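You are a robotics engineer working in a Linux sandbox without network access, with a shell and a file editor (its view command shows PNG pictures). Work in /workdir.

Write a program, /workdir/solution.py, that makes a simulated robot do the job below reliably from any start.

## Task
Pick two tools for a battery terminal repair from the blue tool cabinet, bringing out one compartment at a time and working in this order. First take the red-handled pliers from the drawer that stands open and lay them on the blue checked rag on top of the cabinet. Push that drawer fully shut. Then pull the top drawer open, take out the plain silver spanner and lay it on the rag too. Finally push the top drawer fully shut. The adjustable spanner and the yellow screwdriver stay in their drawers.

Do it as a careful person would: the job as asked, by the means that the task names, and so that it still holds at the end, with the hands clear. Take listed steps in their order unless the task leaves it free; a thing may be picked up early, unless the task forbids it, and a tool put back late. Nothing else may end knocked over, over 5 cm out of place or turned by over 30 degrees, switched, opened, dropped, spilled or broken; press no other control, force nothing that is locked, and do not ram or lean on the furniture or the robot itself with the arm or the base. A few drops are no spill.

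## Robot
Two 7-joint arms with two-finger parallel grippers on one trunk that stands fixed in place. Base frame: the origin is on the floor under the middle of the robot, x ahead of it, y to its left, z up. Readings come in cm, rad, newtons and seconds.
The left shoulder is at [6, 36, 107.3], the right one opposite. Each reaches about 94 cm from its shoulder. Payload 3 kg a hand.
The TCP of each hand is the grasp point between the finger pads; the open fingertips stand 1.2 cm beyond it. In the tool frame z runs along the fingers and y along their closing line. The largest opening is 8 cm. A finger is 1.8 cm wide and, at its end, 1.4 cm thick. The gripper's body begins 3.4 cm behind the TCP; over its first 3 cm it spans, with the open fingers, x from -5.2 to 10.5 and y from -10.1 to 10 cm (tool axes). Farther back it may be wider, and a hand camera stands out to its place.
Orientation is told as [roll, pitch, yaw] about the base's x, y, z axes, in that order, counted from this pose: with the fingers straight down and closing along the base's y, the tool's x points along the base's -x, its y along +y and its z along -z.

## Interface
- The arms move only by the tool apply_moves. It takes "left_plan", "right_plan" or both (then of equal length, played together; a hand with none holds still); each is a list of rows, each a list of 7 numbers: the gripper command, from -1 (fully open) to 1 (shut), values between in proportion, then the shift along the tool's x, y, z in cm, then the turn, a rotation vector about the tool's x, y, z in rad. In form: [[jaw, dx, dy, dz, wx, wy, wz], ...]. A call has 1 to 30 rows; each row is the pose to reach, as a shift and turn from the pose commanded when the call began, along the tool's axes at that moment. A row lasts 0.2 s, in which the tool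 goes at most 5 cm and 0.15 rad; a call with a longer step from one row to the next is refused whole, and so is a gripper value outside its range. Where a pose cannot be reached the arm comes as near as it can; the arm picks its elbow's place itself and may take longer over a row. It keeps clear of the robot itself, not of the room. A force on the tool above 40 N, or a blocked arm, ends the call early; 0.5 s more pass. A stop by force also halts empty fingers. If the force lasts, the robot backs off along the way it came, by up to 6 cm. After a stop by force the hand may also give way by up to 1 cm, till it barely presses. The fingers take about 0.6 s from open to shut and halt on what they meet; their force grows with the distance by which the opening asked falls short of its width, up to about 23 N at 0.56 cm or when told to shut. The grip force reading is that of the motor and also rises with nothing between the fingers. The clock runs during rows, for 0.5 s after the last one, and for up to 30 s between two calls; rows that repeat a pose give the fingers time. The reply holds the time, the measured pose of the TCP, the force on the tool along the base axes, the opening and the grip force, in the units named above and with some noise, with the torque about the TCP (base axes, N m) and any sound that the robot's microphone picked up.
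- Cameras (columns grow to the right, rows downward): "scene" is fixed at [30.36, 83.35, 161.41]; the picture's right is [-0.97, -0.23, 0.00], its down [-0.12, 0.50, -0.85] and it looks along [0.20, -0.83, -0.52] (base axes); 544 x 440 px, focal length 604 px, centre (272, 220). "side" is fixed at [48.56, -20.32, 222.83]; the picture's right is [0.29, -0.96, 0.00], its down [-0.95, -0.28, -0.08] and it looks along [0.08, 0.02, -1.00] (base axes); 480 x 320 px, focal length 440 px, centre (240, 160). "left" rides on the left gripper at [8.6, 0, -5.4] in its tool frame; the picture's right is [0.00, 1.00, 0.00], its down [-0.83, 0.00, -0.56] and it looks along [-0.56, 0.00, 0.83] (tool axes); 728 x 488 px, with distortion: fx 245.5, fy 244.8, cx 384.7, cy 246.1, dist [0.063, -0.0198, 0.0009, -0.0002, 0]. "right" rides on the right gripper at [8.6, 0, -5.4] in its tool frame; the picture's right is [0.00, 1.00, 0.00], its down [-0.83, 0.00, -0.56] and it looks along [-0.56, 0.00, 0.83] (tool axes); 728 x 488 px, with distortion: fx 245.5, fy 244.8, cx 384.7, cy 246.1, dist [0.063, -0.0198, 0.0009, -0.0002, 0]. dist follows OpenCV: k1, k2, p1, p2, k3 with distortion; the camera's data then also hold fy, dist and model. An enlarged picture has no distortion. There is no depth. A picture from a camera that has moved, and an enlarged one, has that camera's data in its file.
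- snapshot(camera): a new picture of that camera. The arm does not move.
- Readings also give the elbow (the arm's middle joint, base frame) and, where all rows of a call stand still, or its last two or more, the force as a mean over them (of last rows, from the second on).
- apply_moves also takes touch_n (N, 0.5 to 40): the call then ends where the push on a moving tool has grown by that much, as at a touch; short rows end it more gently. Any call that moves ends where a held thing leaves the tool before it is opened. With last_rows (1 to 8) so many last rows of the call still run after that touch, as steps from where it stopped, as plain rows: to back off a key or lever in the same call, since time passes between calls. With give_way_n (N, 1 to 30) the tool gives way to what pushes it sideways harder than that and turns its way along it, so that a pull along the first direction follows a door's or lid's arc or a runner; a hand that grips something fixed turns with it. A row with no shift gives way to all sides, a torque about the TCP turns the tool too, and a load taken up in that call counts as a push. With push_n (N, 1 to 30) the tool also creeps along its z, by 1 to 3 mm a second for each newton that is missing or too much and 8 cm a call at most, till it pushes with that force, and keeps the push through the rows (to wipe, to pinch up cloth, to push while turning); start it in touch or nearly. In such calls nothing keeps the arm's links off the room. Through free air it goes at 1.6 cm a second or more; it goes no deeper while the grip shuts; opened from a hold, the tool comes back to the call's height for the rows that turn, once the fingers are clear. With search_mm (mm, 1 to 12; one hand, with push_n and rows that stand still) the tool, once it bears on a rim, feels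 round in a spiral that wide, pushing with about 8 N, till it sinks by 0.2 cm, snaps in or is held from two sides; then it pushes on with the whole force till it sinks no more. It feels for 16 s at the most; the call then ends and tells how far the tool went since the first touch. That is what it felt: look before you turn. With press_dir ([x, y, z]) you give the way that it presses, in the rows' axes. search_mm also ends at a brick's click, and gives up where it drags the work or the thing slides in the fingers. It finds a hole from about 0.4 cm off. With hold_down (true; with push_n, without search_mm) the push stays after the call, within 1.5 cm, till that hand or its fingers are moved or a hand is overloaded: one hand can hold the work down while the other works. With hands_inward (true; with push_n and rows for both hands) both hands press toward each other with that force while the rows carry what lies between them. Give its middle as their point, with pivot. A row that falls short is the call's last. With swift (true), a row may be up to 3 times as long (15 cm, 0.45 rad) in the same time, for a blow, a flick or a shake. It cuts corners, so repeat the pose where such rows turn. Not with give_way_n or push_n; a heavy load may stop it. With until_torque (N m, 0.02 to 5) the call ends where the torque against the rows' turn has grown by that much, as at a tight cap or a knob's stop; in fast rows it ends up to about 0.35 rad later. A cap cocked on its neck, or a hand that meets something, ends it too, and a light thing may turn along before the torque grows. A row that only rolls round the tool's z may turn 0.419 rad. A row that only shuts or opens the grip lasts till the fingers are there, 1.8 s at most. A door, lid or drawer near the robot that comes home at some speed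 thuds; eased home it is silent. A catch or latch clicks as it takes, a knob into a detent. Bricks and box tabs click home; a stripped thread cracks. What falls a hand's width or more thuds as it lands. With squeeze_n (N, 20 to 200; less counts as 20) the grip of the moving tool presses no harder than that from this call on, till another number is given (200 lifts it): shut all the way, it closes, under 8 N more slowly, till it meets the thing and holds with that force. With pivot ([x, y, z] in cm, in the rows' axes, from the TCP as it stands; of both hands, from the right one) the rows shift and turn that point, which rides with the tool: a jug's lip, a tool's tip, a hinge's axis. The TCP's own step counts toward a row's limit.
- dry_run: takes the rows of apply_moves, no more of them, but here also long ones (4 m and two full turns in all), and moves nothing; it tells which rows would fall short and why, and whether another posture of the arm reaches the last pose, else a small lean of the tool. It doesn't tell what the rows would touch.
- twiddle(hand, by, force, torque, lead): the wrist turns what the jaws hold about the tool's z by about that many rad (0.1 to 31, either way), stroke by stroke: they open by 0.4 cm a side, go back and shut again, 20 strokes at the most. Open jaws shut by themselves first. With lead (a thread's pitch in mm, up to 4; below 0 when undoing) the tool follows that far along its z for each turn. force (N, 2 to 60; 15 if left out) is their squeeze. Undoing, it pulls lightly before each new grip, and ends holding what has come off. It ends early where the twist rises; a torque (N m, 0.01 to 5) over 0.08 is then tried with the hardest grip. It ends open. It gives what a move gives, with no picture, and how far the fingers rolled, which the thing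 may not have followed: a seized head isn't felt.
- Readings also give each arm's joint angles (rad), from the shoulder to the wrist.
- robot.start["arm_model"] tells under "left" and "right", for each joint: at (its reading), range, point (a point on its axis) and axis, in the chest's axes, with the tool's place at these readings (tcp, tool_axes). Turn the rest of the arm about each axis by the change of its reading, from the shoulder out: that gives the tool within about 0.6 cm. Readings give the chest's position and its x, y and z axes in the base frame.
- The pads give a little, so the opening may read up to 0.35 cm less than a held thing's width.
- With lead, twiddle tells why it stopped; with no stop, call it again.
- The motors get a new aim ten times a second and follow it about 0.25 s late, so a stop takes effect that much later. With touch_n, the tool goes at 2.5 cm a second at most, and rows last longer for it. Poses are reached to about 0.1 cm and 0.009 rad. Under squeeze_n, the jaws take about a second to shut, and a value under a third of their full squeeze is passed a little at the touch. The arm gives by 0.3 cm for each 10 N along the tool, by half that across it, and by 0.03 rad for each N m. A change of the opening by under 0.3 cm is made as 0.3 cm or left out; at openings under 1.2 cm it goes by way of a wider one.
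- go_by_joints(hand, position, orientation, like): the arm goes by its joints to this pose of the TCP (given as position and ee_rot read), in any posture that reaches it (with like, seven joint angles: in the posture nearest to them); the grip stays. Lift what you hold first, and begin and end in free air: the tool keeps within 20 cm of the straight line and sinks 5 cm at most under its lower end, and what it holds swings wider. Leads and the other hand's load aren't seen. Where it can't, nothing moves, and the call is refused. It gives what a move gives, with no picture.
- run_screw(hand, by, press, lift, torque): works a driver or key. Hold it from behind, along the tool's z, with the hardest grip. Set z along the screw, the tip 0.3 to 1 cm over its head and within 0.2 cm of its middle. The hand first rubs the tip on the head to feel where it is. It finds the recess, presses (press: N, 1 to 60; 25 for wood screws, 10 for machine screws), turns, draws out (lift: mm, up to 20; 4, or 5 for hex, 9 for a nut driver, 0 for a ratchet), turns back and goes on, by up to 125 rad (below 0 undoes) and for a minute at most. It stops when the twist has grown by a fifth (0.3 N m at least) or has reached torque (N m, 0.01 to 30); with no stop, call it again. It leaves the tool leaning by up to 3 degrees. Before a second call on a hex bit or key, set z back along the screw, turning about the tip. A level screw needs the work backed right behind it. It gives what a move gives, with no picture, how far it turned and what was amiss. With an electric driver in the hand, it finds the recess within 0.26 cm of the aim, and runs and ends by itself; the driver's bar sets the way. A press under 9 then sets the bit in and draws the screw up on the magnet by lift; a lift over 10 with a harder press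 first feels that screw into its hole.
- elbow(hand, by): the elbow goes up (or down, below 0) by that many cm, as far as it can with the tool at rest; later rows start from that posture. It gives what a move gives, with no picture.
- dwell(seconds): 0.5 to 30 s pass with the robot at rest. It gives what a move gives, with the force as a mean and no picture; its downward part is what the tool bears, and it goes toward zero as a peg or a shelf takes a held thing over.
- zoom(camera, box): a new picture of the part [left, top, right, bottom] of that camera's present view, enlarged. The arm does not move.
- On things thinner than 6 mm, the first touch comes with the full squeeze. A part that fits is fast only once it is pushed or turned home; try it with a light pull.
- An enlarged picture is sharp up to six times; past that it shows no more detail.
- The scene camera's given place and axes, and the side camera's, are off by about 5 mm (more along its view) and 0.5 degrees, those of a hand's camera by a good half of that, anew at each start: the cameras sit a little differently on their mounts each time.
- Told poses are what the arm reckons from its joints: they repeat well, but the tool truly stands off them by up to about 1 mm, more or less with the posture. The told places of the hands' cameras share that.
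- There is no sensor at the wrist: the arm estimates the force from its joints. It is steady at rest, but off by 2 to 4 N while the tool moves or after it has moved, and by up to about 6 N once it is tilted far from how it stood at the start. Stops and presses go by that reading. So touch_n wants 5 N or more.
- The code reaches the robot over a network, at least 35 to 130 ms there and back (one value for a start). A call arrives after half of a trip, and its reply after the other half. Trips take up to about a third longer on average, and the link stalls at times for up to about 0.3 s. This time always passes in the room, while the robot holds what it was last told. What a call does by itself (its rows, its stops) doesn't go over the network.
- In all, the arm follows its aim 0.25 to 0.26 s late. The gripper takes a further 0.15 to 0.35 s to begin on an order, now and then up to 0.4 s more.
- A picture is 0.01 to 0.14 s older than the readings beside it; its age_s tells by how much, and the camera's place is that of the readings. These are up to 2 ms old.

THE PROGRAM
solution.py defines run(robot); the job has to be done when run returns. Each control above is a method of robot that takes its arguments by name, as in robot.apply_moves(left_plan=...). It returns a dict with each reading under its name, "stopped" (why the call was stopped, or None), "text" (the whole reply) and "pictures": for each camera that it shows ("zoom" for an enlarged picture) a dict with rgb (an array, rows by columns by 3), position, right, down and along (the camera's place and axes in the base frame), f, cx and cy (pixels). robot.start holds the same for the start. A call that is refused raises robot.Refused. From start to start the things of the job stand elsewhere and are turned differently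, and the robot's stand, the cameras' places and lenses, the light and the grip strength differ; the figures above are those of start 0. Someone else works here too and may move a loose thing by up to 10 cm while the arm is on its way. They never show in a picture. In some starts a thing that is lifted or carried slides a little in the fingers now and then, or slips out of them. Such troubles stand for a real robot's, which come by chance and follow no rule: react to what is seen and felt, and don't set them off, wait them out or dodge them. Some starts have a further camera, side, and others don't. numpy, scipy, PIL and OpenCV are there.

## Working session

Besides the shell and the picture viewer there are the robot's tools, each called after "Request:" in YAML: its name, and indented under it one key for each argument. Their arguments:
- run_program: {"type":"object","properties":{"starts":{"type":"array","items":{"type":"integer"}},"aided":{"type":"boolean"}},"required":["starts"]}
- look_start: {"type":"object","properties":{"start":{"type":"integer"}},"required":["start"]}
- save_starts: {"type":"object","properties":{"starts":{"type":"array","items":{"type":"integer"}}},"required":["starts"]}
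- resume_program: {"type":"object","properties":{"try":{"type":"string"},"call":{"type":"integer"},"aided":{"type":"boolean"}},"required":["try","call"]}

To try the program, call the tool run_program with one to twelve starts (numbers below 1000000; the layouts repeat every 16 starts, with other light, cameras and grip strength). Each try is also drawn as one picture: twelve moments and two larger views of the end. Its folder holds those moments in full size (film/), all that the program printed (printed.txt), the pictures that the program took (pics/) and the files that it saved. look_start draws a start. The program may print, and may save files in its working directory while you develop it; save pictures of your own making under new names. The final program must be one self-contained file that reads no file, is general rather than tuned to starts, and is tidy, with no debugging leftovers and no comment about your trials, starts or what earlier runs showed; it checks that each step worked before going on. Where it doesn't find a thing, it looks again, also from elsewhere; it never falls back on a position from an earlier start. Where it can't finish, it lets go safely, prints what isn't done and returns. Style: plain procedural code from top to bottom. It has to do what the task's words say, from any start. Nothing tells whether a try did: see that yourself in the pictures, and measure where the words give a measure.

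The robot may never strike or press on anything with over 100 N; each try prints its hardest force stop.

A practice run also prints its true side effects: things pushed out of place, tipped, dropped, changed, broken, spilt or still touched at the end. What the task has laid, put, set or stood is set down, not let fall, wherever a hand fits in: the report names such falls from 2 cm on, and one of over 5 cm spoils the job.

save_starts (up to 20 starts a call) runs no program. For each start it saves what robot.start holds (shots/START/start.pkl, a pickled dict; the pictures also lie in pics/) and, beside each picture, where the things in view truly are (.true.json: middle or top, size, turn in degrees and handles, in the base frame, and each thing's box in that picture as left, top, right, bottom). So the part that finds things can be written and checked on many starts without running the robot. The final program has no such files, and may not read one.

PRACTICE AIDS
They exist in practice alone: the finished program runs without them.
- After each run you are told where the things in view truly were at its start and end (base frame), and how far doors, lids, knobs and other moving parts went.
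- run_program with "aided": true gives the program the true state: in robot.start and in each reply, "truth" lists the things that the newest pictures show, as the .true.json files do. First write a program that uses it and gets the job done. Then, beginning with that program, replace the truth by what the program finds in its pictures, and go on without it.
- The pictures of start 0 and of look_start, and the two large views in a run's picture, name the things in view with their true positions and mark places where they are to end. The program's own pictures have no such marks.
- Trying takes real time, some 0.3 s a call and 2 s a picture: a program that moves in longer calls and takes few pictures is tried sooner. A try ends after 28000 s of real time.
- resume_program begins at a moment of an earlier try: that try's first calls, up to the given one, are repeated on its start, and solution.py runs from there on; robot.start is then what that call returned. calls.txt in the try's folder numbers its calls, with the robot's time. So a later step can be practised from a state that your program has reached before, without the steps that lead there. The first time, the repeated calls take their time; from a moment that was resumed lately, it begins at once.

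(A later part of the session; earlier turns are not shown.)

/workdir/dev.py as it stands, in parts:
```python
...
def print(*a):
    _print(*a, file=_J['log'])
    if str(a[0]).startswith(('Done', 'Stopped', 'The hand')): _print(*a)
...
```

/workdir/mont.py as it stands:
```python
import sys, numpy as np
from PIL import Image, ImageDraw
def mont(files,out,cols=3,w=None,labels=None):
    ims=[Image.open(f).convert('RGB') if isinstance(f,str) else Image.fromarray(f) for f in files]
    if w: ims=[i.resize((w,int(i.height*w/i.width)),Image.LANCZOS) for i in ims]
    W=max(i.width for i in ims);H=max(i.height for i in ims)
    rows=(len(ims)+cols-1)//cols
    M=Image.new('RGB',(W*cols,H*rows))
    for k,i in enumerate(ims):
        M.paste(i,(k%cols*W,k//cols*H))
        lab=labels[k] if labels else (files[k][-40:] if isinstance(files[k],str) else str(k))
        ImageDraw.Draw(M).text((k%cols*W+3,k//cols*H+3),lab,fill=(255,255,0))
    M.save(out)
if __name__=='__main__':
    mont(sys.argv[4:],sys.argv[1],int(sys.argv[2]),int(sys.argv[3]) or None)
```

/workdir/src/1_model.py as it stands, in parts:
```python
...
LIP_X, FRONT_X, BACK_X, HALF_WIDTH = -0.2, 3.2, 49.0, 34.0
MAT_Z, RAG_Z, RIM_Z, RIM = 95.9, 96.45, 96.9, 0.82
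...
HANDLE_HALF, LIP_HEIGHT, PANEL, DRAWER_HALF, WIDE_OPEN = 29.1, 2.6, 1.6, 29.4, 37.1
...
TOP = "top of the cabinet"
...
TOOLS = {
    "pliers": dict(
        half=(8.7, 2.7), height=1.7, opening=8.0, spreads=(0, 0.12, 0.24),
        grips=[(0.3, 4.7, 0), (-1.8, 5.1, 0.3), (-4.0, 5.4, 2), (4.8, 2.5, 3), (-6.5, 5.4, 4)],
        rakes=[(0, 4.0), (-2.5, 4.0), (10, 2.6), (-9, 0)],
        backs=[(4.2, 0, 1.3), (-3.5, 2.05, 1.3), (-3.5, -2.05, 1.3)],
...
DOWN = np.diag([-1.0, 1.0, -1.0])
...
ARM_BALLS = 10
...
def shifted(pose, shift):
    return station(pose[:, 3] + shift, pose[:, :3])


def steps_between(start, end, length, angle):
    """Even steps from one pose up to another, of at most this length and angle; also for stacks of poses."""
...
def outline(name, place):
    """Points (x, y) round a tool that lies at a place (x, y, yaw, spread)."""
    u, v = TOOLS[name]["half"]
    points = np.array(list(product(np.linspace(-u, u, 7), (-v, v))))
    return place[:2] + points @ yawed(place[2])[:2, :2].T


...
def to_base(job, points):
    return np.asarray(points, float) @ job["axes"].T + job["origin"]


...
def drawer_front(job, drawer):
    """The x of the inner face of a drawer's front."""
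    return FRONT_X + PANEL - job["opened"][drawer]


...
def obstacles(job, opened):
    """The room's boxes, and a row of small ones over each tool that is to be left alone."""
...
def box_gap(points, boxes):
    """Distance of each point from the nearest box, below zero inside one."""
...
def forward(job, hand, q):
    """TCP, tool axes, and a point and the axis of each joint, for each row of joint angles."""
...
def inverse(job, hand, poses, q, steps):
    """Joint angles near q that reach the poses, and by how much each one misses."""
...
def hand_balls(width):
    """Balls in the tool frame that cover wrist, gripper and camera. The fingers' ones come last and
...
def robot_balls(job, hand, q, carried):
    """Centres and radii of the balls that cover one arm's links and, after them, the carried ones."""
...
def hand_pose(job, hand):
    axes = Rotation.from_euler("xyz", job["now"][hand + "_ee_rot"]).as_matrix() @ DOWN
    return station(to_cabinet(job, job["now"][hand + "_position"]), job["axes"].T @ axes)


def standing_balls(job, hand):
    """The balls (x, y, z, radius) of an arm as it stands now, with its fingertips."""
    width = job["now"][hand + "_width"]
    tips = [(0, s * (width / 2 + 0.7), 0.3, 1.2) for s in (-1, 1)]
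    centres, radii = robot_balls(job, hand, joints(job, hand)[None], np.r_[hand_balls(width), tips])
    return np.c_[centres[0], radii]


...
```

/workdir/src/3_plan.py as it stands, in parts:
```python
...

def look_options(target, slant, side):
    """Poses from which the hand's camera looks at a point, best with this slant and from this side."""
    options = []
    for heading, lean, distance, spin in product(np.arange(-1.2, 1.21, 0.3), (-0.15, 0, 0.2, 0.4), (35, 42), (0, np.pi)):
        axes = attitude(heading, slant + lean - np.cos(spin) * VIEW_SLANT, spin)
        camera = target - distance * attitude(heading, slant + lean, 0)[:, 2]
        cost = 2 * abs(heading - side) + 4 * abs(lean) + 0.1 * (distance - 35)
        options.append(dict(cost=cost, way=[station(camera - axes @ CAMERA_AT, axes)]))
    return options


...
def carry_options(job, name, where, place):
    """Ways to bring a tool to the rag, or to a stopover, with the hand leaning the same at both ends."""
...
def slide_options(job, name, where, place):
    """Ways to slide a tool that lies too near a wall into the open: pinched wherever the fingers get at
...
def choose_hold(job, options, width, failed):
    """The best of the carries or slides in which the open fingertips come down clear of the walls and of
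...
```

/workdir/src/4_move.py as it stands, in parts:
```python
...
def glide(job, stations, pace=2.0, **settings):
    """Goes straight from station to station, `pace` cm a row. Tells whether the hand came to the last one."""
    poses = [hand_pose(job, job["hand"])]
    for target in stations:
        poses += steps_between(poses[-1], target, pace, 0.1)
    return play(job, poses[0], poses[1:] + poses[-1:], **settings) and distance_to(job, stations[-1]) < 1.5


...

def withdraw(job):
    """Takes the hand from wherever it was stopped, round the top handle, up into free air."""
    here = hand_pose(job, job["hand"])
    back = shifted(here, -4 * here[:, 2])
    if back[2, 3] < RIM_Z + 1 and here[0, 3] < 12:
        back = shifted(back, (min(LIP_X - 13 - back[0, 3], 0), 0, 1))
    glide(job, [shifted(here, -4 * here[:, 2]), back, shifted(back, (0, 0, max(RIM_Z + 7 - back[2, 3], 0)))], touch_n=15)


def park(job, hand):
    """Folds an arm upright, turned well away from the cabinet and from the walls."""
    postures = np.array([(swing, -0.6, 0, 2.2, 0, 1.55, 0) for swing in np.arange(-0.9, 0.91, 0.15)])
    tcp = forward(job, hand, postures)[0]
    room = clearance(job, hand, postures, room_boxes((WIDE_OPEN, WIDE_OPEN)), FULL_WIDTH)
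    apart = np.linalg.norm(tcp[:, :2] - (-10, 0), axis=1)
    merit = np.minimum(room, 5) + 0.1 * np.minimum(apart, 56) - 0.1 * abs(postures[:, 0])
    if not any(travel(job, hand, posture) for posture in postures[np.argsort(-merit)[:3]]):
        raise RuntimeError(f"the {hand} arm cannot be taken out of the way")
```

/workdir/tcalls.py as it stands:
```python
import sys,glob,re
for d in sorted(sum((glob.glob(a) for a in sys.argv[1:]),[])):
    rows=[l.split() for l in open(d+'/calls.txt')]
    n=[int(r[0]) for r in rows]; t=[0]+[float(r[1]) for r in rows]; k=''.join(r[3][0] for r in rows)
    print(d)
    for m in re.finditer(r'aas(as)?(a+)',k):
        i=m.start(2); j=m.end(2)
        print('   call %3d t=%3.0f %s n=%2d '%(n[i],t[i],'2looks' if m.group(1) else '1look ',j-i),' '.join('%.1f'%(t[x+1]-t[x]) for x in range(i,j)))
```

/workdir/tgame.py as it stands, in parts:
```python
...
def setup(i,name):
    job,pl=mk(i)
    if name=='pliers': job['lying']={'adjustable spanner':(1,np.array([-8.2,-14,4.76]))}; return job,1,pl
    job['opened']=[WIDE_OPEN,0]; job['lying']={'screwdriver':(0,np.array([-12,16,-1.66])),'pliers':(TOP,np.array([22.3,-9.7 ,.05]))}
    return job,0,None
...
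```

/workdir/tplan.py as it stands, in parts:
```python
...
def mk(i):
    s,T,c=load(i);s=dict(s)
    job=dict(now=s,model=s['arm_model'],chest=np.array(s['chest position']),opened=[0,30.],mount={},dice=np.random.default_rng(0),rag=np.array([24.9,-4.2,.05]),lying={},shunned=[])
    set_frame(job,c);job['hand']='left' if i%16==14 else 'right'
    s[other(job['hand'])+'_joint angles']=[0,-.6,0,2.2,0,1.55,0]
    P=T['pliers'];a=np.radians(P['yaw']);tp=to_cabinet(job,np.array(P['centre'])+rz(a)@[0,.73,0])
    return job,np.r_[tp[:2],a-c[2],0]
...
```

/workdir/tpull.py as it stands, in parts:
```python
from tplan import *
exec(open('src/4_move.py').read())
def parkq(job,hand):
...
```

```bash
cd /workdir && python3 tcalls.py 'runs/017_*' 'runs/018_*'; awk '{printf "%s:%s%s ", $1,$2,substr($4,1,1)} END{print ""}' runs/017_start48001/calls.txt; ls runs/017_start48001/pics/*.png runs/017_start48001/film
```

```text
runs/017_start48000
   call  12 t= 30 2looks n= 1  14.8
   call  24 t= 73 2looks n=13  5.0 2.8 0.8 2.2 1.7 1.7 2.9 2.8 4.6 4.6 0.7 2.2 2.8
   call  89 t=228 2looks n=13  3.9 2.9 0.7 2.4 1.8 1.2 2.0 2.2 4.4 4.7 0.8 2.2 2.8
runs/017_start48001
   call  15 t= 35 2looks n= 1  3.8
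   call  29 t= 69 2looks n=13  5.0 2.5 0.7 2.2 1.6 1.3 3.0 3.2 4.7 5.0 0.7 2.2 2.8
   call  86 t=205 2looks n=13  3.9 2.5 0.7 2.2 1.6 1.3 2.0 3.3 4.2 5.0 0.7 2.0 3.0
   call 110 t=258 2looks n=13  4.0 4.5 0.7 2.6 1.7 1.0 1.0 1.0 2.9 4.7 0.8 2.1 2.8
runs/017_start48002
   call  14 t= 34 2looks n=13  4.9 2.8 0.7 2.4 1.7 1.1 3.0 5.7 5.5 5.1 0.8 2.1 2.9
   call  75 t=178 2looks n=13  3.9 2.7 0.7 2.6 1.7 1.2 1.9 3.0 4.5 4.9 0.7 2.2 2.9
runs/017_start48003
   call  13 t= 31 2looks n= 9  5.0 3.2 0.9 2.2 1.8 1.6 2.4 1.8 4.1
   call  31 t= 79 2looks n=13  5.0 2.9 0.9 2.2 1.8 1.2 3.0 1.7 5.0 4.7 0.9 2.2 3.0
   call  89 t=218 2looks n=13  3.9 2.9 0.8 2.2 1.6 1.2 2.0 2.0 4.1 5.0 0.8 2.0 2.8
runs/017_start48004
   call  23 t= 58 2looks n= 9  4.7 2.2 0.8 2.7 1.2 3.5 2.7 1.4 11.2
   call  43 t=117 2looks n=13  5.0 2.7 0.8 2.4 1.7 1.2 3.3 3.1 5.5 5.0 0.8 2.2 3.1
   call 101 t=260 2looks n= 8  3.9 2.6 0.8 1.1 4.9 1.8 1.5 7.1
   call 119 t=305 2looks n=14  4.0 2.8 0.9 2.6 1.7 1.5 2.1 6.6 0.9 4.8 4.8 0.8 2.1 3.1
runs/017_start48005
   call  22 t= 56 2looks n=13  4.9 2.8 0.7 2.2 1.8 1.1 3.0 3.6 4.7 5.0 0.8 2.1 2.8
   call  82 t=197 2looks n=13  3.8 3.0 0.8 2.2 1.7 1.2 1.9 1.0 4.0 5.1 0.8 2.5 2.8
runs/017_start48006
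   call  11 t= 30 2looks n=13  5.0 3.2 0.8 2.2 1.8 1.1 3.2 2.2 5.6 5.0 0.8 2.2 3.0
   call  70 t=170 2looks n= 8  3.9 3.1 0.8 1.0 2.2 1.8 1.4 8.7
   call  88 t=214 2looks n=13  4.0 3.0 0.8 2.2 1.8 1.1 2.0 4.0 3.8 5.1 0.8 2.1 3.0
runs/017_start48007
   call  23 t= 58 2looks n=13  5.1 3.0 0.8 2.2 1.8 1.4 3.2 2.5 5.0 4.9 0.8 1.9 2.8
   call  78 t=191 2looks n= 8  3.9 2.7 0.7 1.0 4.7 1.8 1.4 6.9
   call  97 t=236 2looks n=13  3.9 2.5 0.8 2.8 1.5 1.2 2.0 3.9 4.6 4.9 0.8 1.9 2.8
runs/018_start731208
   call  20 t= 42 2looks n=13  4.8 3.1 0.7 2.2 1.8 1.3 3.2 1.6 5.1 5.0 0.8 2.1 2.8
   call  78 t=179 2looks n=13  3.9 2.5 0.8 2.6 1.8 1.1 2.0 5.8 5.2 5.0 0.7 2.0 3.0
runs/018_start731209
   call  24 t= 58 2looks n= 9  5.0 2.7 0.8 2.2 1.2 3.2 2.1 1.4 11.3
   call  46 t=119 2looks n= 1  13.0
   call  58 t=161 2looks n= 9  4.9 2.6 0.8 2.2 1.0 3.1 2.2 1.4 11.2
   call  78 t=219 2looks n=13  5.0 2.7 0.8 2.1 1.8 1.2 3.0 5.1 5.6 4.8 0.7 2.2 2.8
   call 139 t=365 2looks n= 9  3.9 2.4 0.8 2.6 1.0 3.1 2.6 1.4 7.0
   call 160 t=412 2looks n=13  3.9 2.5 0.7 2.4 1.6 1.2 1.9 5.4 4.8 4.7 0.7 2.0 2.8
runs/018_start731210
   call  14 t= 34 2looks n=13  5.0 2.6 0.8 2.3 1.8 1.1 3.0 3.1 5.3 5.0 0.7 2.2 2.7
   call  71 t=172 2looks n=13  3.9 3.0 0.7 2.6 1.5 1.2 1.9 3.8 4.5 5.0 0.8 1.9 2.8
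runs/018_start731211
   call  13 t= 34 2looks n= 8  4.9 3.1 0.9 2.4 1.9 1.4 1.8 10.9
   call  33 t= 92 2looks n=13  5.0 3.1 0.9 2.4 1.9 1.4 3.1 2.2 5.3 5.1 0.9 2.2 3.1
   call  93 t=236 2looks n=13  4.0 2.7 0.8 2.3 1.6 1.3 2.0 4.3 4.2 5.0 0.8 2.3 3.1
runs/018_start731212
   call  14 t= 33 2looks n=13  4.7 3.1 0.8 2.2 1.7 1.8 3.1 1.2 4.8 4.9 0.8 2.2 2.7
   call  72 t=169 2looks n= 8  4.0 2.0 0.8 0.9 4.8 1.8 1.3 6.9
   call  93 t=214 2looks n=13  3.9 2.7 0.8 2.3 1.8 1.1 2.0 4.0 4.7 5.0 0.8 2.1 3.0
runs/018_start731213
   call  25 t= 60 2looks n=13  5.0 3.0 0.9 2.2 1.9 1.6 3.0 2.1 5.6 5.0 0.8 2.3 2.8
   call  84 t=203 2looks n=13  4.0 2.7 0.8 2.7 1.6 1.2 2.1 3.2 5.0 5.5 0.8 2.1 2.8
runs/018_start731214
   call  23 t= 58 2looks n= 9  5.0 2.6 0.8 2.3 1.0 3.3 2.7 1.4 11.2
   call  43 t=116 2looks n=13  5.0 2.6 0.8 2.3 1.6 1.2 3.3 2.8 5.3 4.9 0.9 2.2 3.1
   call  97 t=254 2looks n=13  4.0 3.1 0.9 2.6 1.9 1.3 2.0 1.9 5.6 5.2 0.8 2.3 3.3
runs/018_start731215
   call  22 t= 57 2looks n= 9  4.9 3.6 0.7 2.2 1.0 5.4 2.2 1.4 12.0
   call  43 t=120 2looks n=13  5.0 2.9 0.8 2.2 1.8 1.2 3.0 2.2 5.8 5.0 0.8 2.2 3.0
   call 123 t=300 2looks n= 9  4.0 2.6 0.8 2.6 1.0 6.4 2.6 1.4 6.8
   call 141 t=347 2looks n=13  3.9 2.5 0.8 2.4 1.8 1.2 2.0 2.0 4.5 4.9 0.8 2.0 3.0
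1:3.5g 2:6.0g 3:7.7a 4:7.8s 5:12.4g 6:14.2g 7:15.9g 8:17.6g 9:19.3g 10:21.1a 11:29.9a 12:30.0s 13:35.1a 14:35.2s 15:39.0a 16:40.6g 17:42.5g 18:44.0g 19:45.3g 20:47.0a 21:47.1s 22:51.6g 23:53.1g 24:54.9a 25:63.7a 26:63.7s 27:68.8a 28:68.9s 29:73.9a 30:76.4a 31:77.1a 32:79.3a 33:80.9a 34:82.2a 35:85.2a 36:88.4a 37:93.1a 38:98.1a 39:98.8a 40:101.0a 41:103.8a 42:106.1g 43:108.2a 44:108.3s 45:112.4g 46:113.9g 47:115.5g 48:117.9a 49:122.3a 50:124.2a 51:130.6a 52:134.7a 53:137.1a 54:139.5g 55:142.1a 56:142.1s 57:145.1g 58:146.5g 59:149.2a 60:150.6a 61:154.2a 62:156.5a 63:159.3a 64:165.9a 65:167.4a 66:170.2a 67:174.4a 68:176.2g 69:177.6g 70:178.9g 71:180.2g 72:181.6g 73:182.9g 74:185.1a 75:185.2s 76:186.9g 77:188.7a 78:188.8s 79:192.6g 80:194.3g 81:196.4a 82:200.9a 83:200.9s 84:204.7a 85:204.7s 86:208.6a 87:211.1a 88:211.8a 89:214.0a 90:215.6a 91:216.9a 92:218.9a 93:222.2a 94:226.4a 95:231.4a 96:232.1a 97:234.1a 98:237.1a 99:239.5g 100:241.3g 101:243.1g 102:245.5a 103:245.6s 104:250.5g 105:252.7a 106:253.9a 107:253.9s 108:257.7a 109:257.7s 110:261.7a 111:266.2a 112:266.9a 113:269.5a 114:271.2a 115:272.2a 116:273.2a 117:274.2a 118:277.1a 119:281.8a 120:282.6a 121:284.7a 122:287.5a 123:290.0g 124:292.6a 125:292.6s 126:296.9g 127:298.5g 128:301.0a 129:305.4a 130:307.2a 131:313.7a 132:315.7a 133:319.8a 134:322.2a 135:324.2g 136:326.8a 137:326.9s 138:329.1g 139:330.8g 140:332.5a 141:332.6s 142:336.4a 143:336.5s 
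runs/017_start48001/pics/000_left.png
runs/017_start48001/pics/000_right.png
runs/017_start48001/pics/000_scene.png
runs/017_start48001/pics/000_side.png
runs/017_start48001/pics/005_right.png
runs/017_start48001/pics/016_right.png
runs/017_start48001/pics/019_right.png
runs/017_start48001/pics/028_right.png
runs/017_start48001/pics/035_right.png
runs/017_start48001/pics/038_right.png
runs/017_start48001/pics/060_right.png
runs/017_start48001/pics/076_right.png
runs/017_start48001/pics/099_right.png
runs/017_start48001/pics/102_right.png
runs/017_start48001/pics/108_right.png
runs/017_start48001/pics/111_right.png
runs/017_start48001/pics/132_right.png
runs/017_start48001/pics/136_right.png
runs/017_start48001/pics/138_right.png
runs/017_start48001/pics/157_right.png
runs/017_start48001/pics/170_right.png
runs/017_start48001/pics/175_right.png
runs/017_start48001/pics/177_right.png

runs/017_start48001/film:
00_0s.png
01_18s.png
02_41s.png
03_69s.png
04_85s.png
05_106s.png
06_131s.png
07_159s.png
08_193s.png
09_245s.png
10_293s.png
11_337s.png
```

View /workdir/runs/017_start48001/film.png

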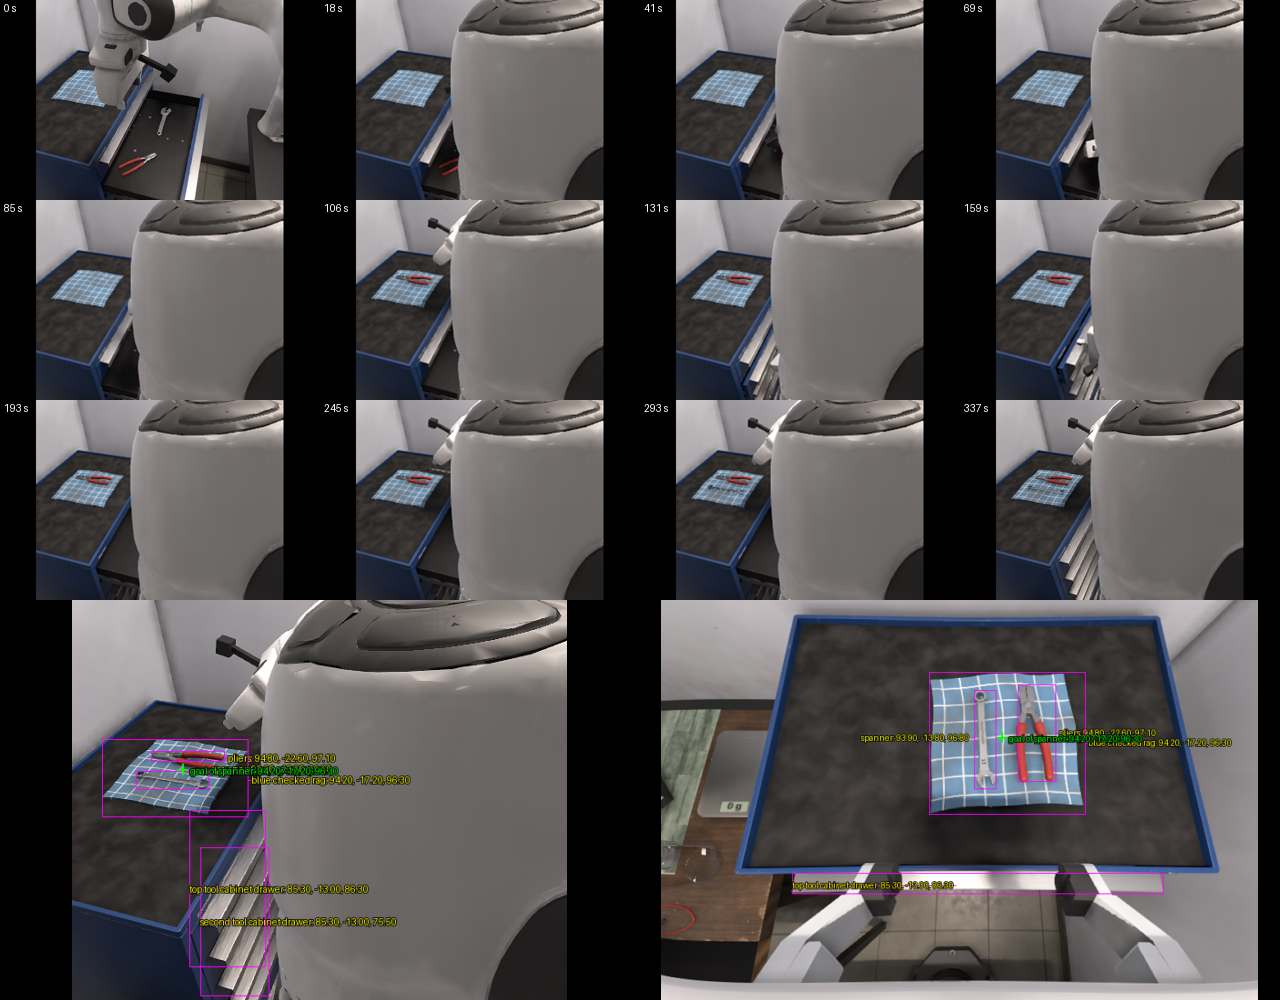

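```bash
cd /workdir && cp solution.py final_v1.py && rm -rf src_v4 && cp -r src src_v4 && python3 mont.py m.png 2 640 runs/017_start48001/pics/005_right.png runs/017_start48001/pics/016_right.png runs/017_start48001/pics/019_right.png runs/017_start48001/pics/028_right.png && cat > solution.py <<'EOF'
def run(robot):
    print(robot.start.get("stopped"))
    print(robot.start.get("text"))
    for c in ("right", "side", "scene"):
        robot.snapshot(camera=c)
EOF
```

```text
(no output)
```

View /workdir/m.png

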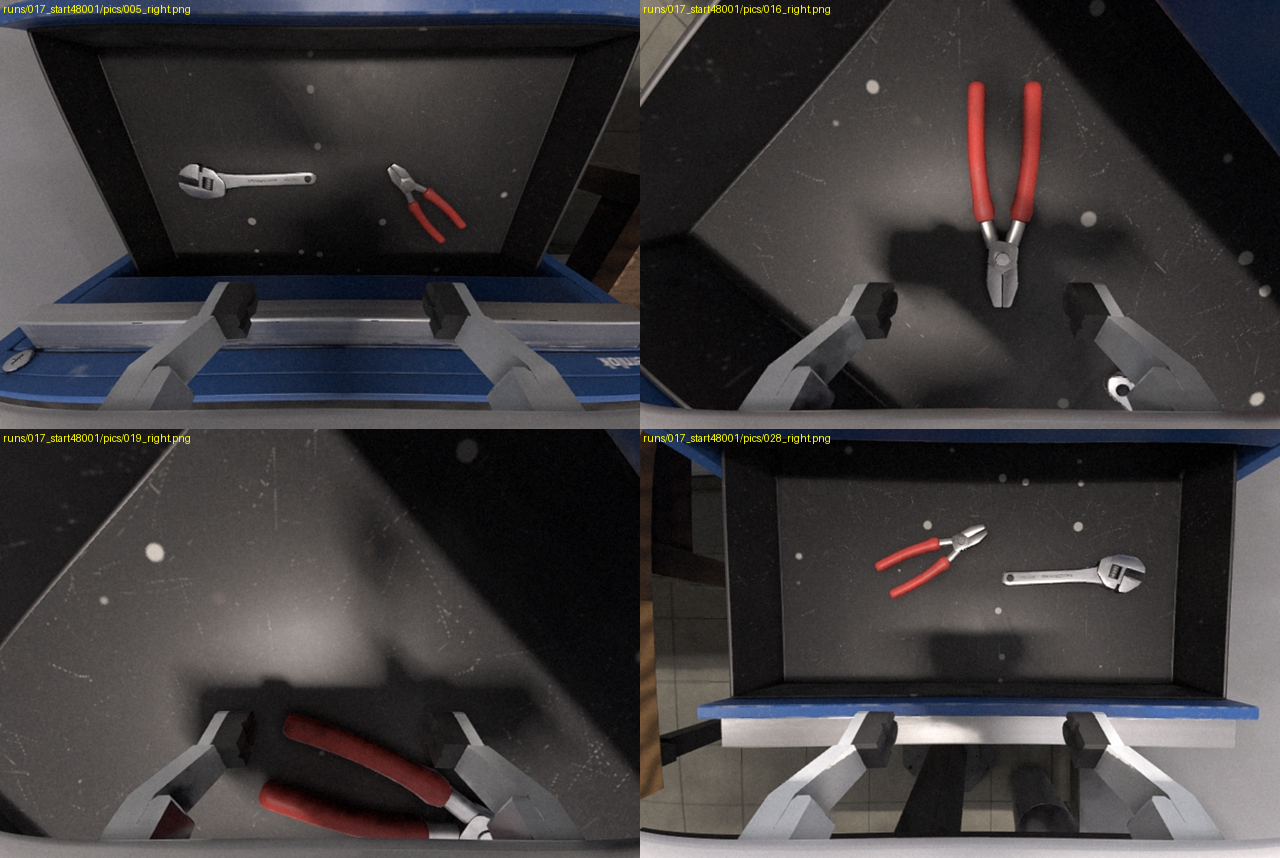

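Request:
resume_program:
  try: "runs/017_start48001"
  call: 15

```text
start 48001: the program ran to its end; ended at 39 s after 3 calls; force stops 0; side effects: cabinet drawer6 is still touched; picture: runs/019_start48001/film.png
truly, at the start (base frame, cm): pliers middle [64.4, 1.8, 73.7], turned -135.0 degrees; blue checked rag middle [94.2, -17.2, 96.3], its own corners [[81.1, -5.5, 96.3], [82.3, -29.4, 96.3], [106.5, -28.4, 96.3], [105.3, -4.5, 96.3]], 100% lying open; second tool cabinet drawer middle [55.3, -13.0, 75.5], slid to 30.0 (shut 0.0, open 37.5); top tool cabinet drawer middle [85.3, -13.0, 86.3], slid to 0.0 (shut 0.0, open 37.5)
truly, at the end (base frame, cm): pliers middle [63.3, -6.5, 73.7], turned -62.0 degrees; blue checked rag middle [94.2, -17.2, 96.3], its own corners [[81.1, -5.5, 96.3], [82.3, -29.4, 96.3], [106.5, -28.4, 96.3], [105.3, -4.5, 96.3]], 100% lying open; second tool cabinet drawer middle [55.3, -13.0, 75.5], slid to 30.0 (shut 0.0, open 37.5); top tool cabinet drawer middle [85.3, -13.0, 86.3], slid to 0.0 (shut 0.0, open 37.5); adjustable spanner middle [61.1, -26.9, 73.7], turned -88.0 degrees; third tool cabinet drawer middle [85.3, -13.0, 64.7], slid to 0.0 (shut 0.0, open 37.5); fourth tool cabinet drawer middle [85.3, -13.0, 53.8], slid to 0.0 (shut 0.0, open 37.5); digital scale tare button middle [85.4, 37.5, 79.9], slid to -0.0 (shut 0.0, open 0.2)
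truly, parts that move: second tool cabinet drawer slides from 0 (shut) to 375 (open) mm: 300 at the start, 300 to 300 on the way, 300 at the end; top tool cabinet drawer slides from 0 (shut) to 375 (open) mm: 0 at the start, 0 to 0 on the way, 0 at the end; third tool cabinet drawer slides from 0 (shut) to 375 (open) mm: 0 at the start, 0 to 0 on the way, 0 at the end; fourth tool cabinet drawer slides from 0 (shut) to 375 (open) mm: 0 at the start, 0 to 0 on the way, 0 at the end; digital scale tare button slides from 0 (shut) to 2 (open) mm: -0 at the start, -0 to -0 on the way, -0 at the end
stopped in row 4 (right hand): the force on the tool changed by as much as was asked; the commanded pose now lies on the row's line, as far along as the tool got
t: 39.0
left_position: [41.81, 41.38, 124.38]
left_ee_rot: [0.002, 0.011, 0.147]
left_ft_force: [-0.8, 0.6, -0.5]
left_wrist_torque: [0.02, -0.09, -0.08]
left_width: 8.0
left_grasp_force: 0.1
left_joint angles: [-0.141, -0.599, -0.005, 2.199, -0.005, 1.552, 0.002]
left_elbow: [-4.9, 34.51, 138.1]
right_position: [63.84, -0.3, 79.54]
right_ee_rot: [-0.002, 0.431, -2.341]
right_ft_force: [-1.2, 2.8, -0.8]
right_wrist_torque: [-0.4, -0.15, -0.13]
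right_width: 8.0
right_grasp_force: 0.0
right_joint angles: [0.115, 0.791, 0.37, 1.911, -0.67, 0.106, -2.958]
right_elbow: [33.31, -29.79, 124.11]
right joints allow a turn about the tool's z of: [6.283, -1.047]
chest position: [0.0, -0.01, 107.29]
chest axes: [[1.0, 0.0, 0.0], [0.0, 1.0, 0.0], [0.0, 0.0, 1.0]]
stopped in row 4 (right hand): the force on the tool changed by as much as was asked; the commanded pose now lies on the row's line, as far along as the tool got
```

```bash
cd /workdir && cp solution.py probe.py && cp final_v1.py solution.py && wc -l solution.py
```

```text
1249 solution.py
```

```bash
cd /workdir && cp probe.py solution.py && cat > tout.py <<'EOF'
from tgame import *
job,_=mk(1); job['hand']='right'; job['opened']=[0,30]
job['now']=dict(job['now']); n=job['now']
n['right_joint angles']=[0.115, 0.791, 0.37, 1.911, -0.67, 0.106, -2.958]; n['right_position']=[63.84,-0.3,79.54]; n['right_ee_rot']=[-0.002,0.431,-2.341]; n['right_width']=8.0
b=standing_balls(job,'right'); g=box_gap(b[:,:3],obstacles(job,job['opened']))-b[:,3]
for k in np.argsort(g)[:5]: print(k-ARM_BALLS,b[k].round(1),g[k].round(2), hand_balls(8)[k-ARM_BALLS] if 0<=k-ARM_BALLS<len(hand_balls(8)) else '')
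print(hand_pose(job,'right').round(2))
EOF
python3 tout.py; sed -n 1,25p tplan.py
```

```text
29 [-1.5 16.8 89.3  2. ] -0.42 [ 9.3  0.  -6.5  2. ]
24 [-4.2  4.2 90.8  3.5] 0.49 [  0.    6.8 -12.5   3.5]
22 [-2.3  5.1 86.5  2.8] 1.47 [ 0.   7.5 -7.8  2.8]
17 [ 0.2  5.7 84.   1.2] 1.84 [ 0.9  8.9 -4.6  1.2]
30 [-4.  14.2 89.3  1.2] 2.7 [ 6.   0.  -8.   1.2]
[[ 0.63  0.72  0.29 -5.46]
 [ 0.65 -0.7   0.3  12.7 ]
 [ 0.42 -0.   -0.91 79.54]]
import sys,time
from lib import load,tocab,rz
exec(''.join(open(f'src/{n}.py').read() for n in ['1_model','2_see','3_plan']))
np.set_printoptions(precision=2,suppress=True,linewidth=200)
def mk(i):
    s,T,c=load(i);s=dict(s)
    job=dict(now=s,model=s['arm_model'],chest=np.array(s['chest position']),opened=[0,30.],mount={},dice=np.random.default_rng(0),rag=np.array([24.9,-4.2,.05]),lying={},shunned=[])
    set_frame(job,c);job['hand']='left' if i%16==14 else 'right'
    s[other(job['hand'])+'_joint angles']=[0,-.6,0,2.2,0,1.55,0]
    P=T['pliers'];a=np.radians(P['yaw']);tp=to_cabinet(job,np.array(P['centre'])+rz(a)@[0,.73,0])
    return job,np.r_[tp[:2],a-c[2],0]
def desc(c):
    if c is None: return 'NONE'
    return 'cost %.1f/%.1f %s goal %s q %s'%(c['cost'],c['total'],{k:round(float(v),2) for k,v in c.get('hold',{}).items()},c['plan'].args[-1] if 'plan' in c else '',c['posture'])
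if __name__=='__main__':
  for i in map(int,sys.argv[1:]):
    job,pl=mk(i);job['lying']={'adjustable spanner':(1,np.array([-8.2,-14,4.76]))}
    t=time.time();o=carry_options(job,'pliers',1,pl);t1=time.time();c=choose(job,o,7.5)
    print(i,job['origin'][:2],pl,len(o),desc(c),'%.1f %.1fs'%(t1-t,time.time()-t1),flush=True)
```

Request:
resume_program:
  try: "runs/017_start48001"
  call: 16

```text
start 48001: the program ran to its end; ended at 41 s after 3 calls; force stops 1, the hardest at 49 N; side effects: none; picture: runs/020_start48001/film.png
truly, at the start (base frame, cm): pliers middle [64.4, 1.8, 73.7], turned -135.0 degrees; blue checked rag middle [94.2, -17.2, 96.3], its own corners [[81.1, -5.5, 96.3], [82.3, -29.4, 96.3], [106.5, -28.4, 96.3], [105.3, -4.5, 96.3]], 100% lying open; second tool cabinet drawer middle [55.3, -13.0, 75.5], slid to 30.0 (shut 0.0, open 37.5); top tool cabinet drawer middle [85.3, -13.0, 86.3], slid to 0.0 (shut 0.0, open 37.5)
truly, at the end (base frame, cm): pliers middle [63.3, -6.5, 73.7], turned -62.0 degrees; blue checked rag middle [94.2, -17.2, 96.3], its own corners [[81.1, -5.5, 96.3], [82.3, -29.4, 96.3], [106.5, -28.4, 96.3], [105.3, -4.5, 96.3]], 100% lying open; second tool cabinet drawer middle [55.3, -13.0, 75.5], slid to 30.0 (shut 0.0, open 37.5); top tool cabinet drawer middle [85.3, -13.0, 86.3], slid to 0.0 (shut 0.0, open 37.5); adjustable spanner middle [61.1, -26.9, 73.7], turned -88.0 degrees; third tool cabinet drawer middle [85.3, -13.0, 64.7], slid to 0.0 (shut 0.0, open 37.5); fourth tool cabinet drawer middle [85.3, -13.0, 53.8], slid to 0.0 (shut 0.0, open 37.5)
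truly, parts that move: second tool cabinet drawer slides from 0 (shut) to 375 (open) mm: 300 at the start, 300 to 300 on the way, 300 at the end; top tool cabinet drawer slides from 0 (shut) to 375 (open) mm: 0 at the start, 0 to 0 on the way, 0 at the end; third tool cabinet drawer slides from 0 (shut) to 375 (open) mm: 0 at the start, 0 to 0 on the way, 0 at the end; fourth tool cabinet drawer slides from 0 (shut) to 375 (open) mm: 0 at the start, 0 to 0 on the way, 0 at the end
stopped (right hand): the force on the tool passed its limit at 49 N (the readings are from after the stop); the commanded pose is now the measured one
t: 40.6
left_position: [41.54, 41.37, 124.4]
left_ee_rot: [0.003, 0.012, 0.147]
left_ft_force: [-3.0, 0.5, 0.3]
left_wrist_torque: [0.06, -0.48, 0.09]
left_width: 8.0
left_grasp_force: 0.1
left_joint angles: [-0.14, -0.597, -0.003, 2.197, -0.007, 1.553, 0.003]
left_elbow: [-4.8, 34.51, 138.1]
right_position: [62.08, -0.26, 80.69]
right_ee_rot: [-0.056, 0.354, -2.389]
right_ft_force: [-0.9, 0.5, 2.2]
right_wrist_torque: [-0.14, -0.22, -0.11]
right_width: 8.0
right_grasp_force: 0.0
right_joint angles: [0.028, 0.766, 0.485, 1.939, -0.635, 0.232, -2.962]
right_elbow: [33.01, -31.39, 125.01]
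chest position: [-0.27, 0.07, 107.3]
chest axes: [[1.0, -0.0002, 0.0026], [0.0002, 1.0, -0.0006], [-0.0026, 0.0006, 1.0]]
stops so far: 1, the hardest at 49 N
stopped (right hand): the force on the tool passed its limit at 49 N (the readings are from after the stop); the commanded pose is now the measured one
```

```bash
cd /workdir && cp final_v1.py solution.py && wc -l solution.py
```

```text
1249 solution.py
```

```bash
cd /workdir && python3 - <<'EOF'
p='src/3_plan.py'; s=open(p).read()
old='''def look_options(target, slant, side):'''
new='''def way_out(job):
    """The stations by which the hand has most room to get off what it is at, away from the cabinet and up."""
    here, balls = hand_pose(job, job["hand"]), standing_balls(job, job["hand"])[ARM_BALLS:]
    ways = []
    for out, rise, back in product((0, 2, 4), (0, 2.5), np.arange(0, 16, 1.5)):
        off = (0, 0, rise) - out * here[:, 2]
        away = off - (back, 0, 0)
        ways.append([(0, 0, 0), off, away, (*away[:2], max(away[2], RIM_Z + 7 - here[2, 3]))])
    ways = np.array(ways)
    paths = np.linspace(ways[:, :-1], ways[:, 1:], 20)[..., None, :]
    gaps = box_gap(paths + balls[:, :3], obstacles(job, job["opened"])) - balls[:, 3]
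    risk = np.exp(-2 * gaps).sum(-1).mean(0) + 0.02
    cost = np.sum(risk * np.linalg.norm(np.diff(ways, axis=1), axis=-1), 1)
    return [shifted(here, shift) for shift in ways[cost.argmin(), 1:]]


def look_options(target, slant, side):'''
assert s.count(old)==1
open(p,'w').write(s.replace(old,new))
p='src/4_move.py'; s=open(p).read()
i=s.index('def withdraw(job):'); j=s.index('def park(job, hand):')
s=s[:i]+'''def withdraw(job):
    """Takes the hand from wherever it was stopped up into free air, planning anew after each touch."""
    for _ in range(3):
        if glide(job, way_out(job), touch_n=15):
            return


'''+s[j:]
open(p,'w').write(s)
EOF
cat > tout2.py <<'EOF'
from tgame import *
def setpose(job,q,width):
    h=job['hand']; tcp,ax,_,_=forward(job,h,q[None]); n=job['now']=dict(job['now'])
    n[h+'_joint angles']=q; n[h+'_position']=to_base(job,tcp[0]); n[h+'_width']=width
    n[h+'_ee_rot']=Rotation.from_matrix(job['axes']@ax[0]@DOWN).as_euler('xyz')
def old_way(job):
    here = hand_pose(job, job["hand"])
    back = shifted(here, -4 * here[:, 2])
    if back[2, 3] < RIM_Z + 1 and here[0, 3] < 12:
        back = shifted(back, (min(LIP_X - 13 - back[0, 3], 0), 0, 1))
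    return [shifted(here, -4 * here[:, 2]), back, shifted(back, (0, 0, max(RIM_Z + 7 - back[2, 3], 0)))]
def score(job,way,q,width):
    poses=[hand_pose(job,job['hand'])]
    for t in way: poses+=steps_between(poses[-1],t,0.7,0.1)
    gaps=[];miss=[];q=q[None]; hb=hand_balls(width); B=obstacles(job,job['opened']); arm=[]
    for p in poses:
        gaps.append((box_gap(p[:,3]+hb[:,:3]@p[:,:3].T,B)-hb[:,3]).min())
        q,m=inverse(job,job['hand'],p[None],q,4); miss.append(m[0])
        c,r=robot_balls(job,job['hand'],q,hb); arm.append((box_gap(c[0,:ARM_BALLS],B)-r[:ARM_BALLS]).min())
    return gaps[0],min(gaps),min(arm),max(miss)
rng=np.random.default_rng(int(sys.argv[1])); R=[]
for it in range(int(sys.argv[2])):
    i=rng.integers(16); name=('pliers','spanner')[rng.integers(2)]
    job,w,_=setup(i,name)
    if name=='pliers' and rng.random()<.5: job['opened'][1]=WIDE_OPEN
    job['lying']={k:v for k,v in job['lying'].items() if v[0]==TOP}
    while True:
        pl=np.array([rng.uniform(-32,2),rng.uniform(-27,27),rng.uniform(-3.1,3.1),0]); o=outline(name,pl)
        if o[:,0].min()>drawer_front(job,w) and abs(o[:,1]).max()<DRAWER_HALF: break
    width=TOOLS[name]['opening']; c=choose_hold(job,carry_options(job,name,w,pl),width,[])
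    if c is None or c['hold']['doubt']>1:
        c2=choose_hold(job,slide_options(job,name,w,pl),8,[])
        if c2: c,width=c2,8
    if c is None: continue
    way=c['plan'](pl); q=c['posture'][None]; last=way['entry']
    for key,p in way.items():
        for s in steps_between(last,p,3,0.2): q,m=inverse(job,job['hand'],s[None],q,8)
        last=p
        if key in('ready','near','grasp','off','clear','high','over'):
            setpose(job,q[0],width); t=time.time(); nw=way_out(job); t=time.time()-t
            a,b=score(job,old_way(job),q[0],width),score(job,nw,q[0],width); R.append(a+b)
            h=hand_pose(job,job['hand'])[:,3]
            if b[1]<min(b[0],0.5)-0.15 or b[2]<1 or b[3]>1.5 or (key=='grasp' and nw[0][2,3]-h[2]<1.7): print(i,name,key,pl,np.array(a),np.array(b),[ (s[:,3]-h).round(1) for s in nw],'%.2f'%t,flush=True)
R=np.array(R); print(len(R),'old<0:',(R[:,1]<0).sum(),'new<0:',(R[:,5]<0).sum(),'min',R[:,1].min(),R[:,5].min(),'miss>1.5',(R[:,3]>1.5).sum(),(R[:,7]>1.5).sum())
EOF
(timeout 550 python3 tout2.py 1 60 > o1.txt &  timeout 550 python3 tout2.py 2 60 > o2.txt; wait); cut -c1-230 o1.txt o2.txt | tail -60
```

```text
14 pliers grasp [ 0.98  0.87 -2.38  0.  ] [1.43 0.84 2.33 0.01] [1.43 1.43 2.33 0.01] [array([-0.8, -0.8,  1.7]), array([-5.3, -0.8,  1.7]), array([-5.3, -0.8, 29.4])] 0.02
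354 old<0: 7 new<0: 0 min -1.0654143691062927 0.4454747438430786 miss>1.5 1 0
13 pliers off [ -4.32 -22.04   0.62   0.  ] [2.48 1.77 6.66 0.02] [ 2.48  2.48 -4.15  0.02] [array([0. , 0. , 2.5]), array([0. , 0. , 2.5]), array([ 0. ,  0. , 24.6])] 0.02
4 spanner grasp [ -5.6  -19.94   1.95   0.  ] [1.43 1.43 7.56 0.01] [1.43 1.43 8.66 0.01] [array([-0.4,  1. ,  1.7]), array([-1.9,  1. ,  1.7]), array([-1.9,  1. , 18.6])] 0.03
4 pliers grasp [-7.66 -2.47 -1.35  0.  ] [1.43 0.21 5.08 0.01] [1.43 1.13 5.08 0.01] [array([-0.2,  1.1,  1.7]), array([-4.7,  1.1,  1.7]), array([-4.7,  1.1, 29.4])] 0.02
341 old<0: 4 new<0: 0 min -1.099000334739685 0.29006938934326176 miss>1.5 4 0
```

```bash
cd /workdir && python3 - <<'EOF'
s=open('tout2.py').read()
s=s.replace("arm.append((box_gap(c[0,:ARM_BALLS],B)-r[:ARM_BALLS]).min())","g=box_gap(c[0,:ARM_BALLS],B)-r[:ARM_BALLS]; arm.append(g.min())\n        if g.min()<2 and len(arm)%4==0: print('    ',p[:,3].round(1),g.argmin(),c[0,g.argmin()].round(1),g.min().round(1),q[0])")
open('tout2.py','w').write(s)
EOF
timeout 550 python3 tout2.py 2 30 | cut -c1-230
```

```text
     [-13.2 -16.7 102.5] 2 [-57.7 -38.1 138.5] 0.4 [ 1.02 -0.23 -0.78  2.48 -0.74  0.55  1.08]
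     [-13.2 -17.4 100.5] 2 [-56.9 -37.9 138.4] 0.6 [ 1.1  -0.2  -0.89  2.5  -0.78  0.5   1.11]
     [-13.2 -17.4 103.2] 2 [-57.9 -39.7 137.9] -1.2 [ 1.09 -0.28 -0.86  2.48 -0.78  0.59  1.09]
     [-13.2 -17.4 101.1] 2 [-57.1 -38.6 138.1] -0.1 [ 1.13 -0.23 -0.92  2.49 -0.8   0.53  1.12]
     [-13.2 -17.4 103.9] 2 [-58.  -40.4 137.7] -1.9 [ 1.12 -0.3  -0.88  2.47 -0.8   0.62  1.1 ]
     [-17.1  -7.9  97. ] 2 [-52.1 -37.2 137.2] 1.3 [ 1.74 -0.24 -1.31  2.49 -1.    0.59  1.49]
     [-17.1  -7.9  99.8] 2 [-52.2 -40.  136.2] -1.5 [ 1.67 -0.34 -1.2   2.47 -1.02  0.71  1.48]
     [-17.1  -7.9 102.5] 2 [-52.5 -41.9 135.5] -3.4 [ 1.62 -0.42 -1.13  2.45 -1.01  0.81  1.45]
13 pliers off [ -4.32 -22.04   0.62   0.  ] [2.48 1.77 6.66 0.02] [ 2.48  2.48 -4.15  0.02] [array([0. , 0. , 2.5]), array([0. , 0. , 2.5]), array([ 0. ,  0. , 24.6])] 0.02
168 old<0: 2 new<0: 0 min -0.9061030149459839 0.4089994430541992 miss>1.5 0 0
```

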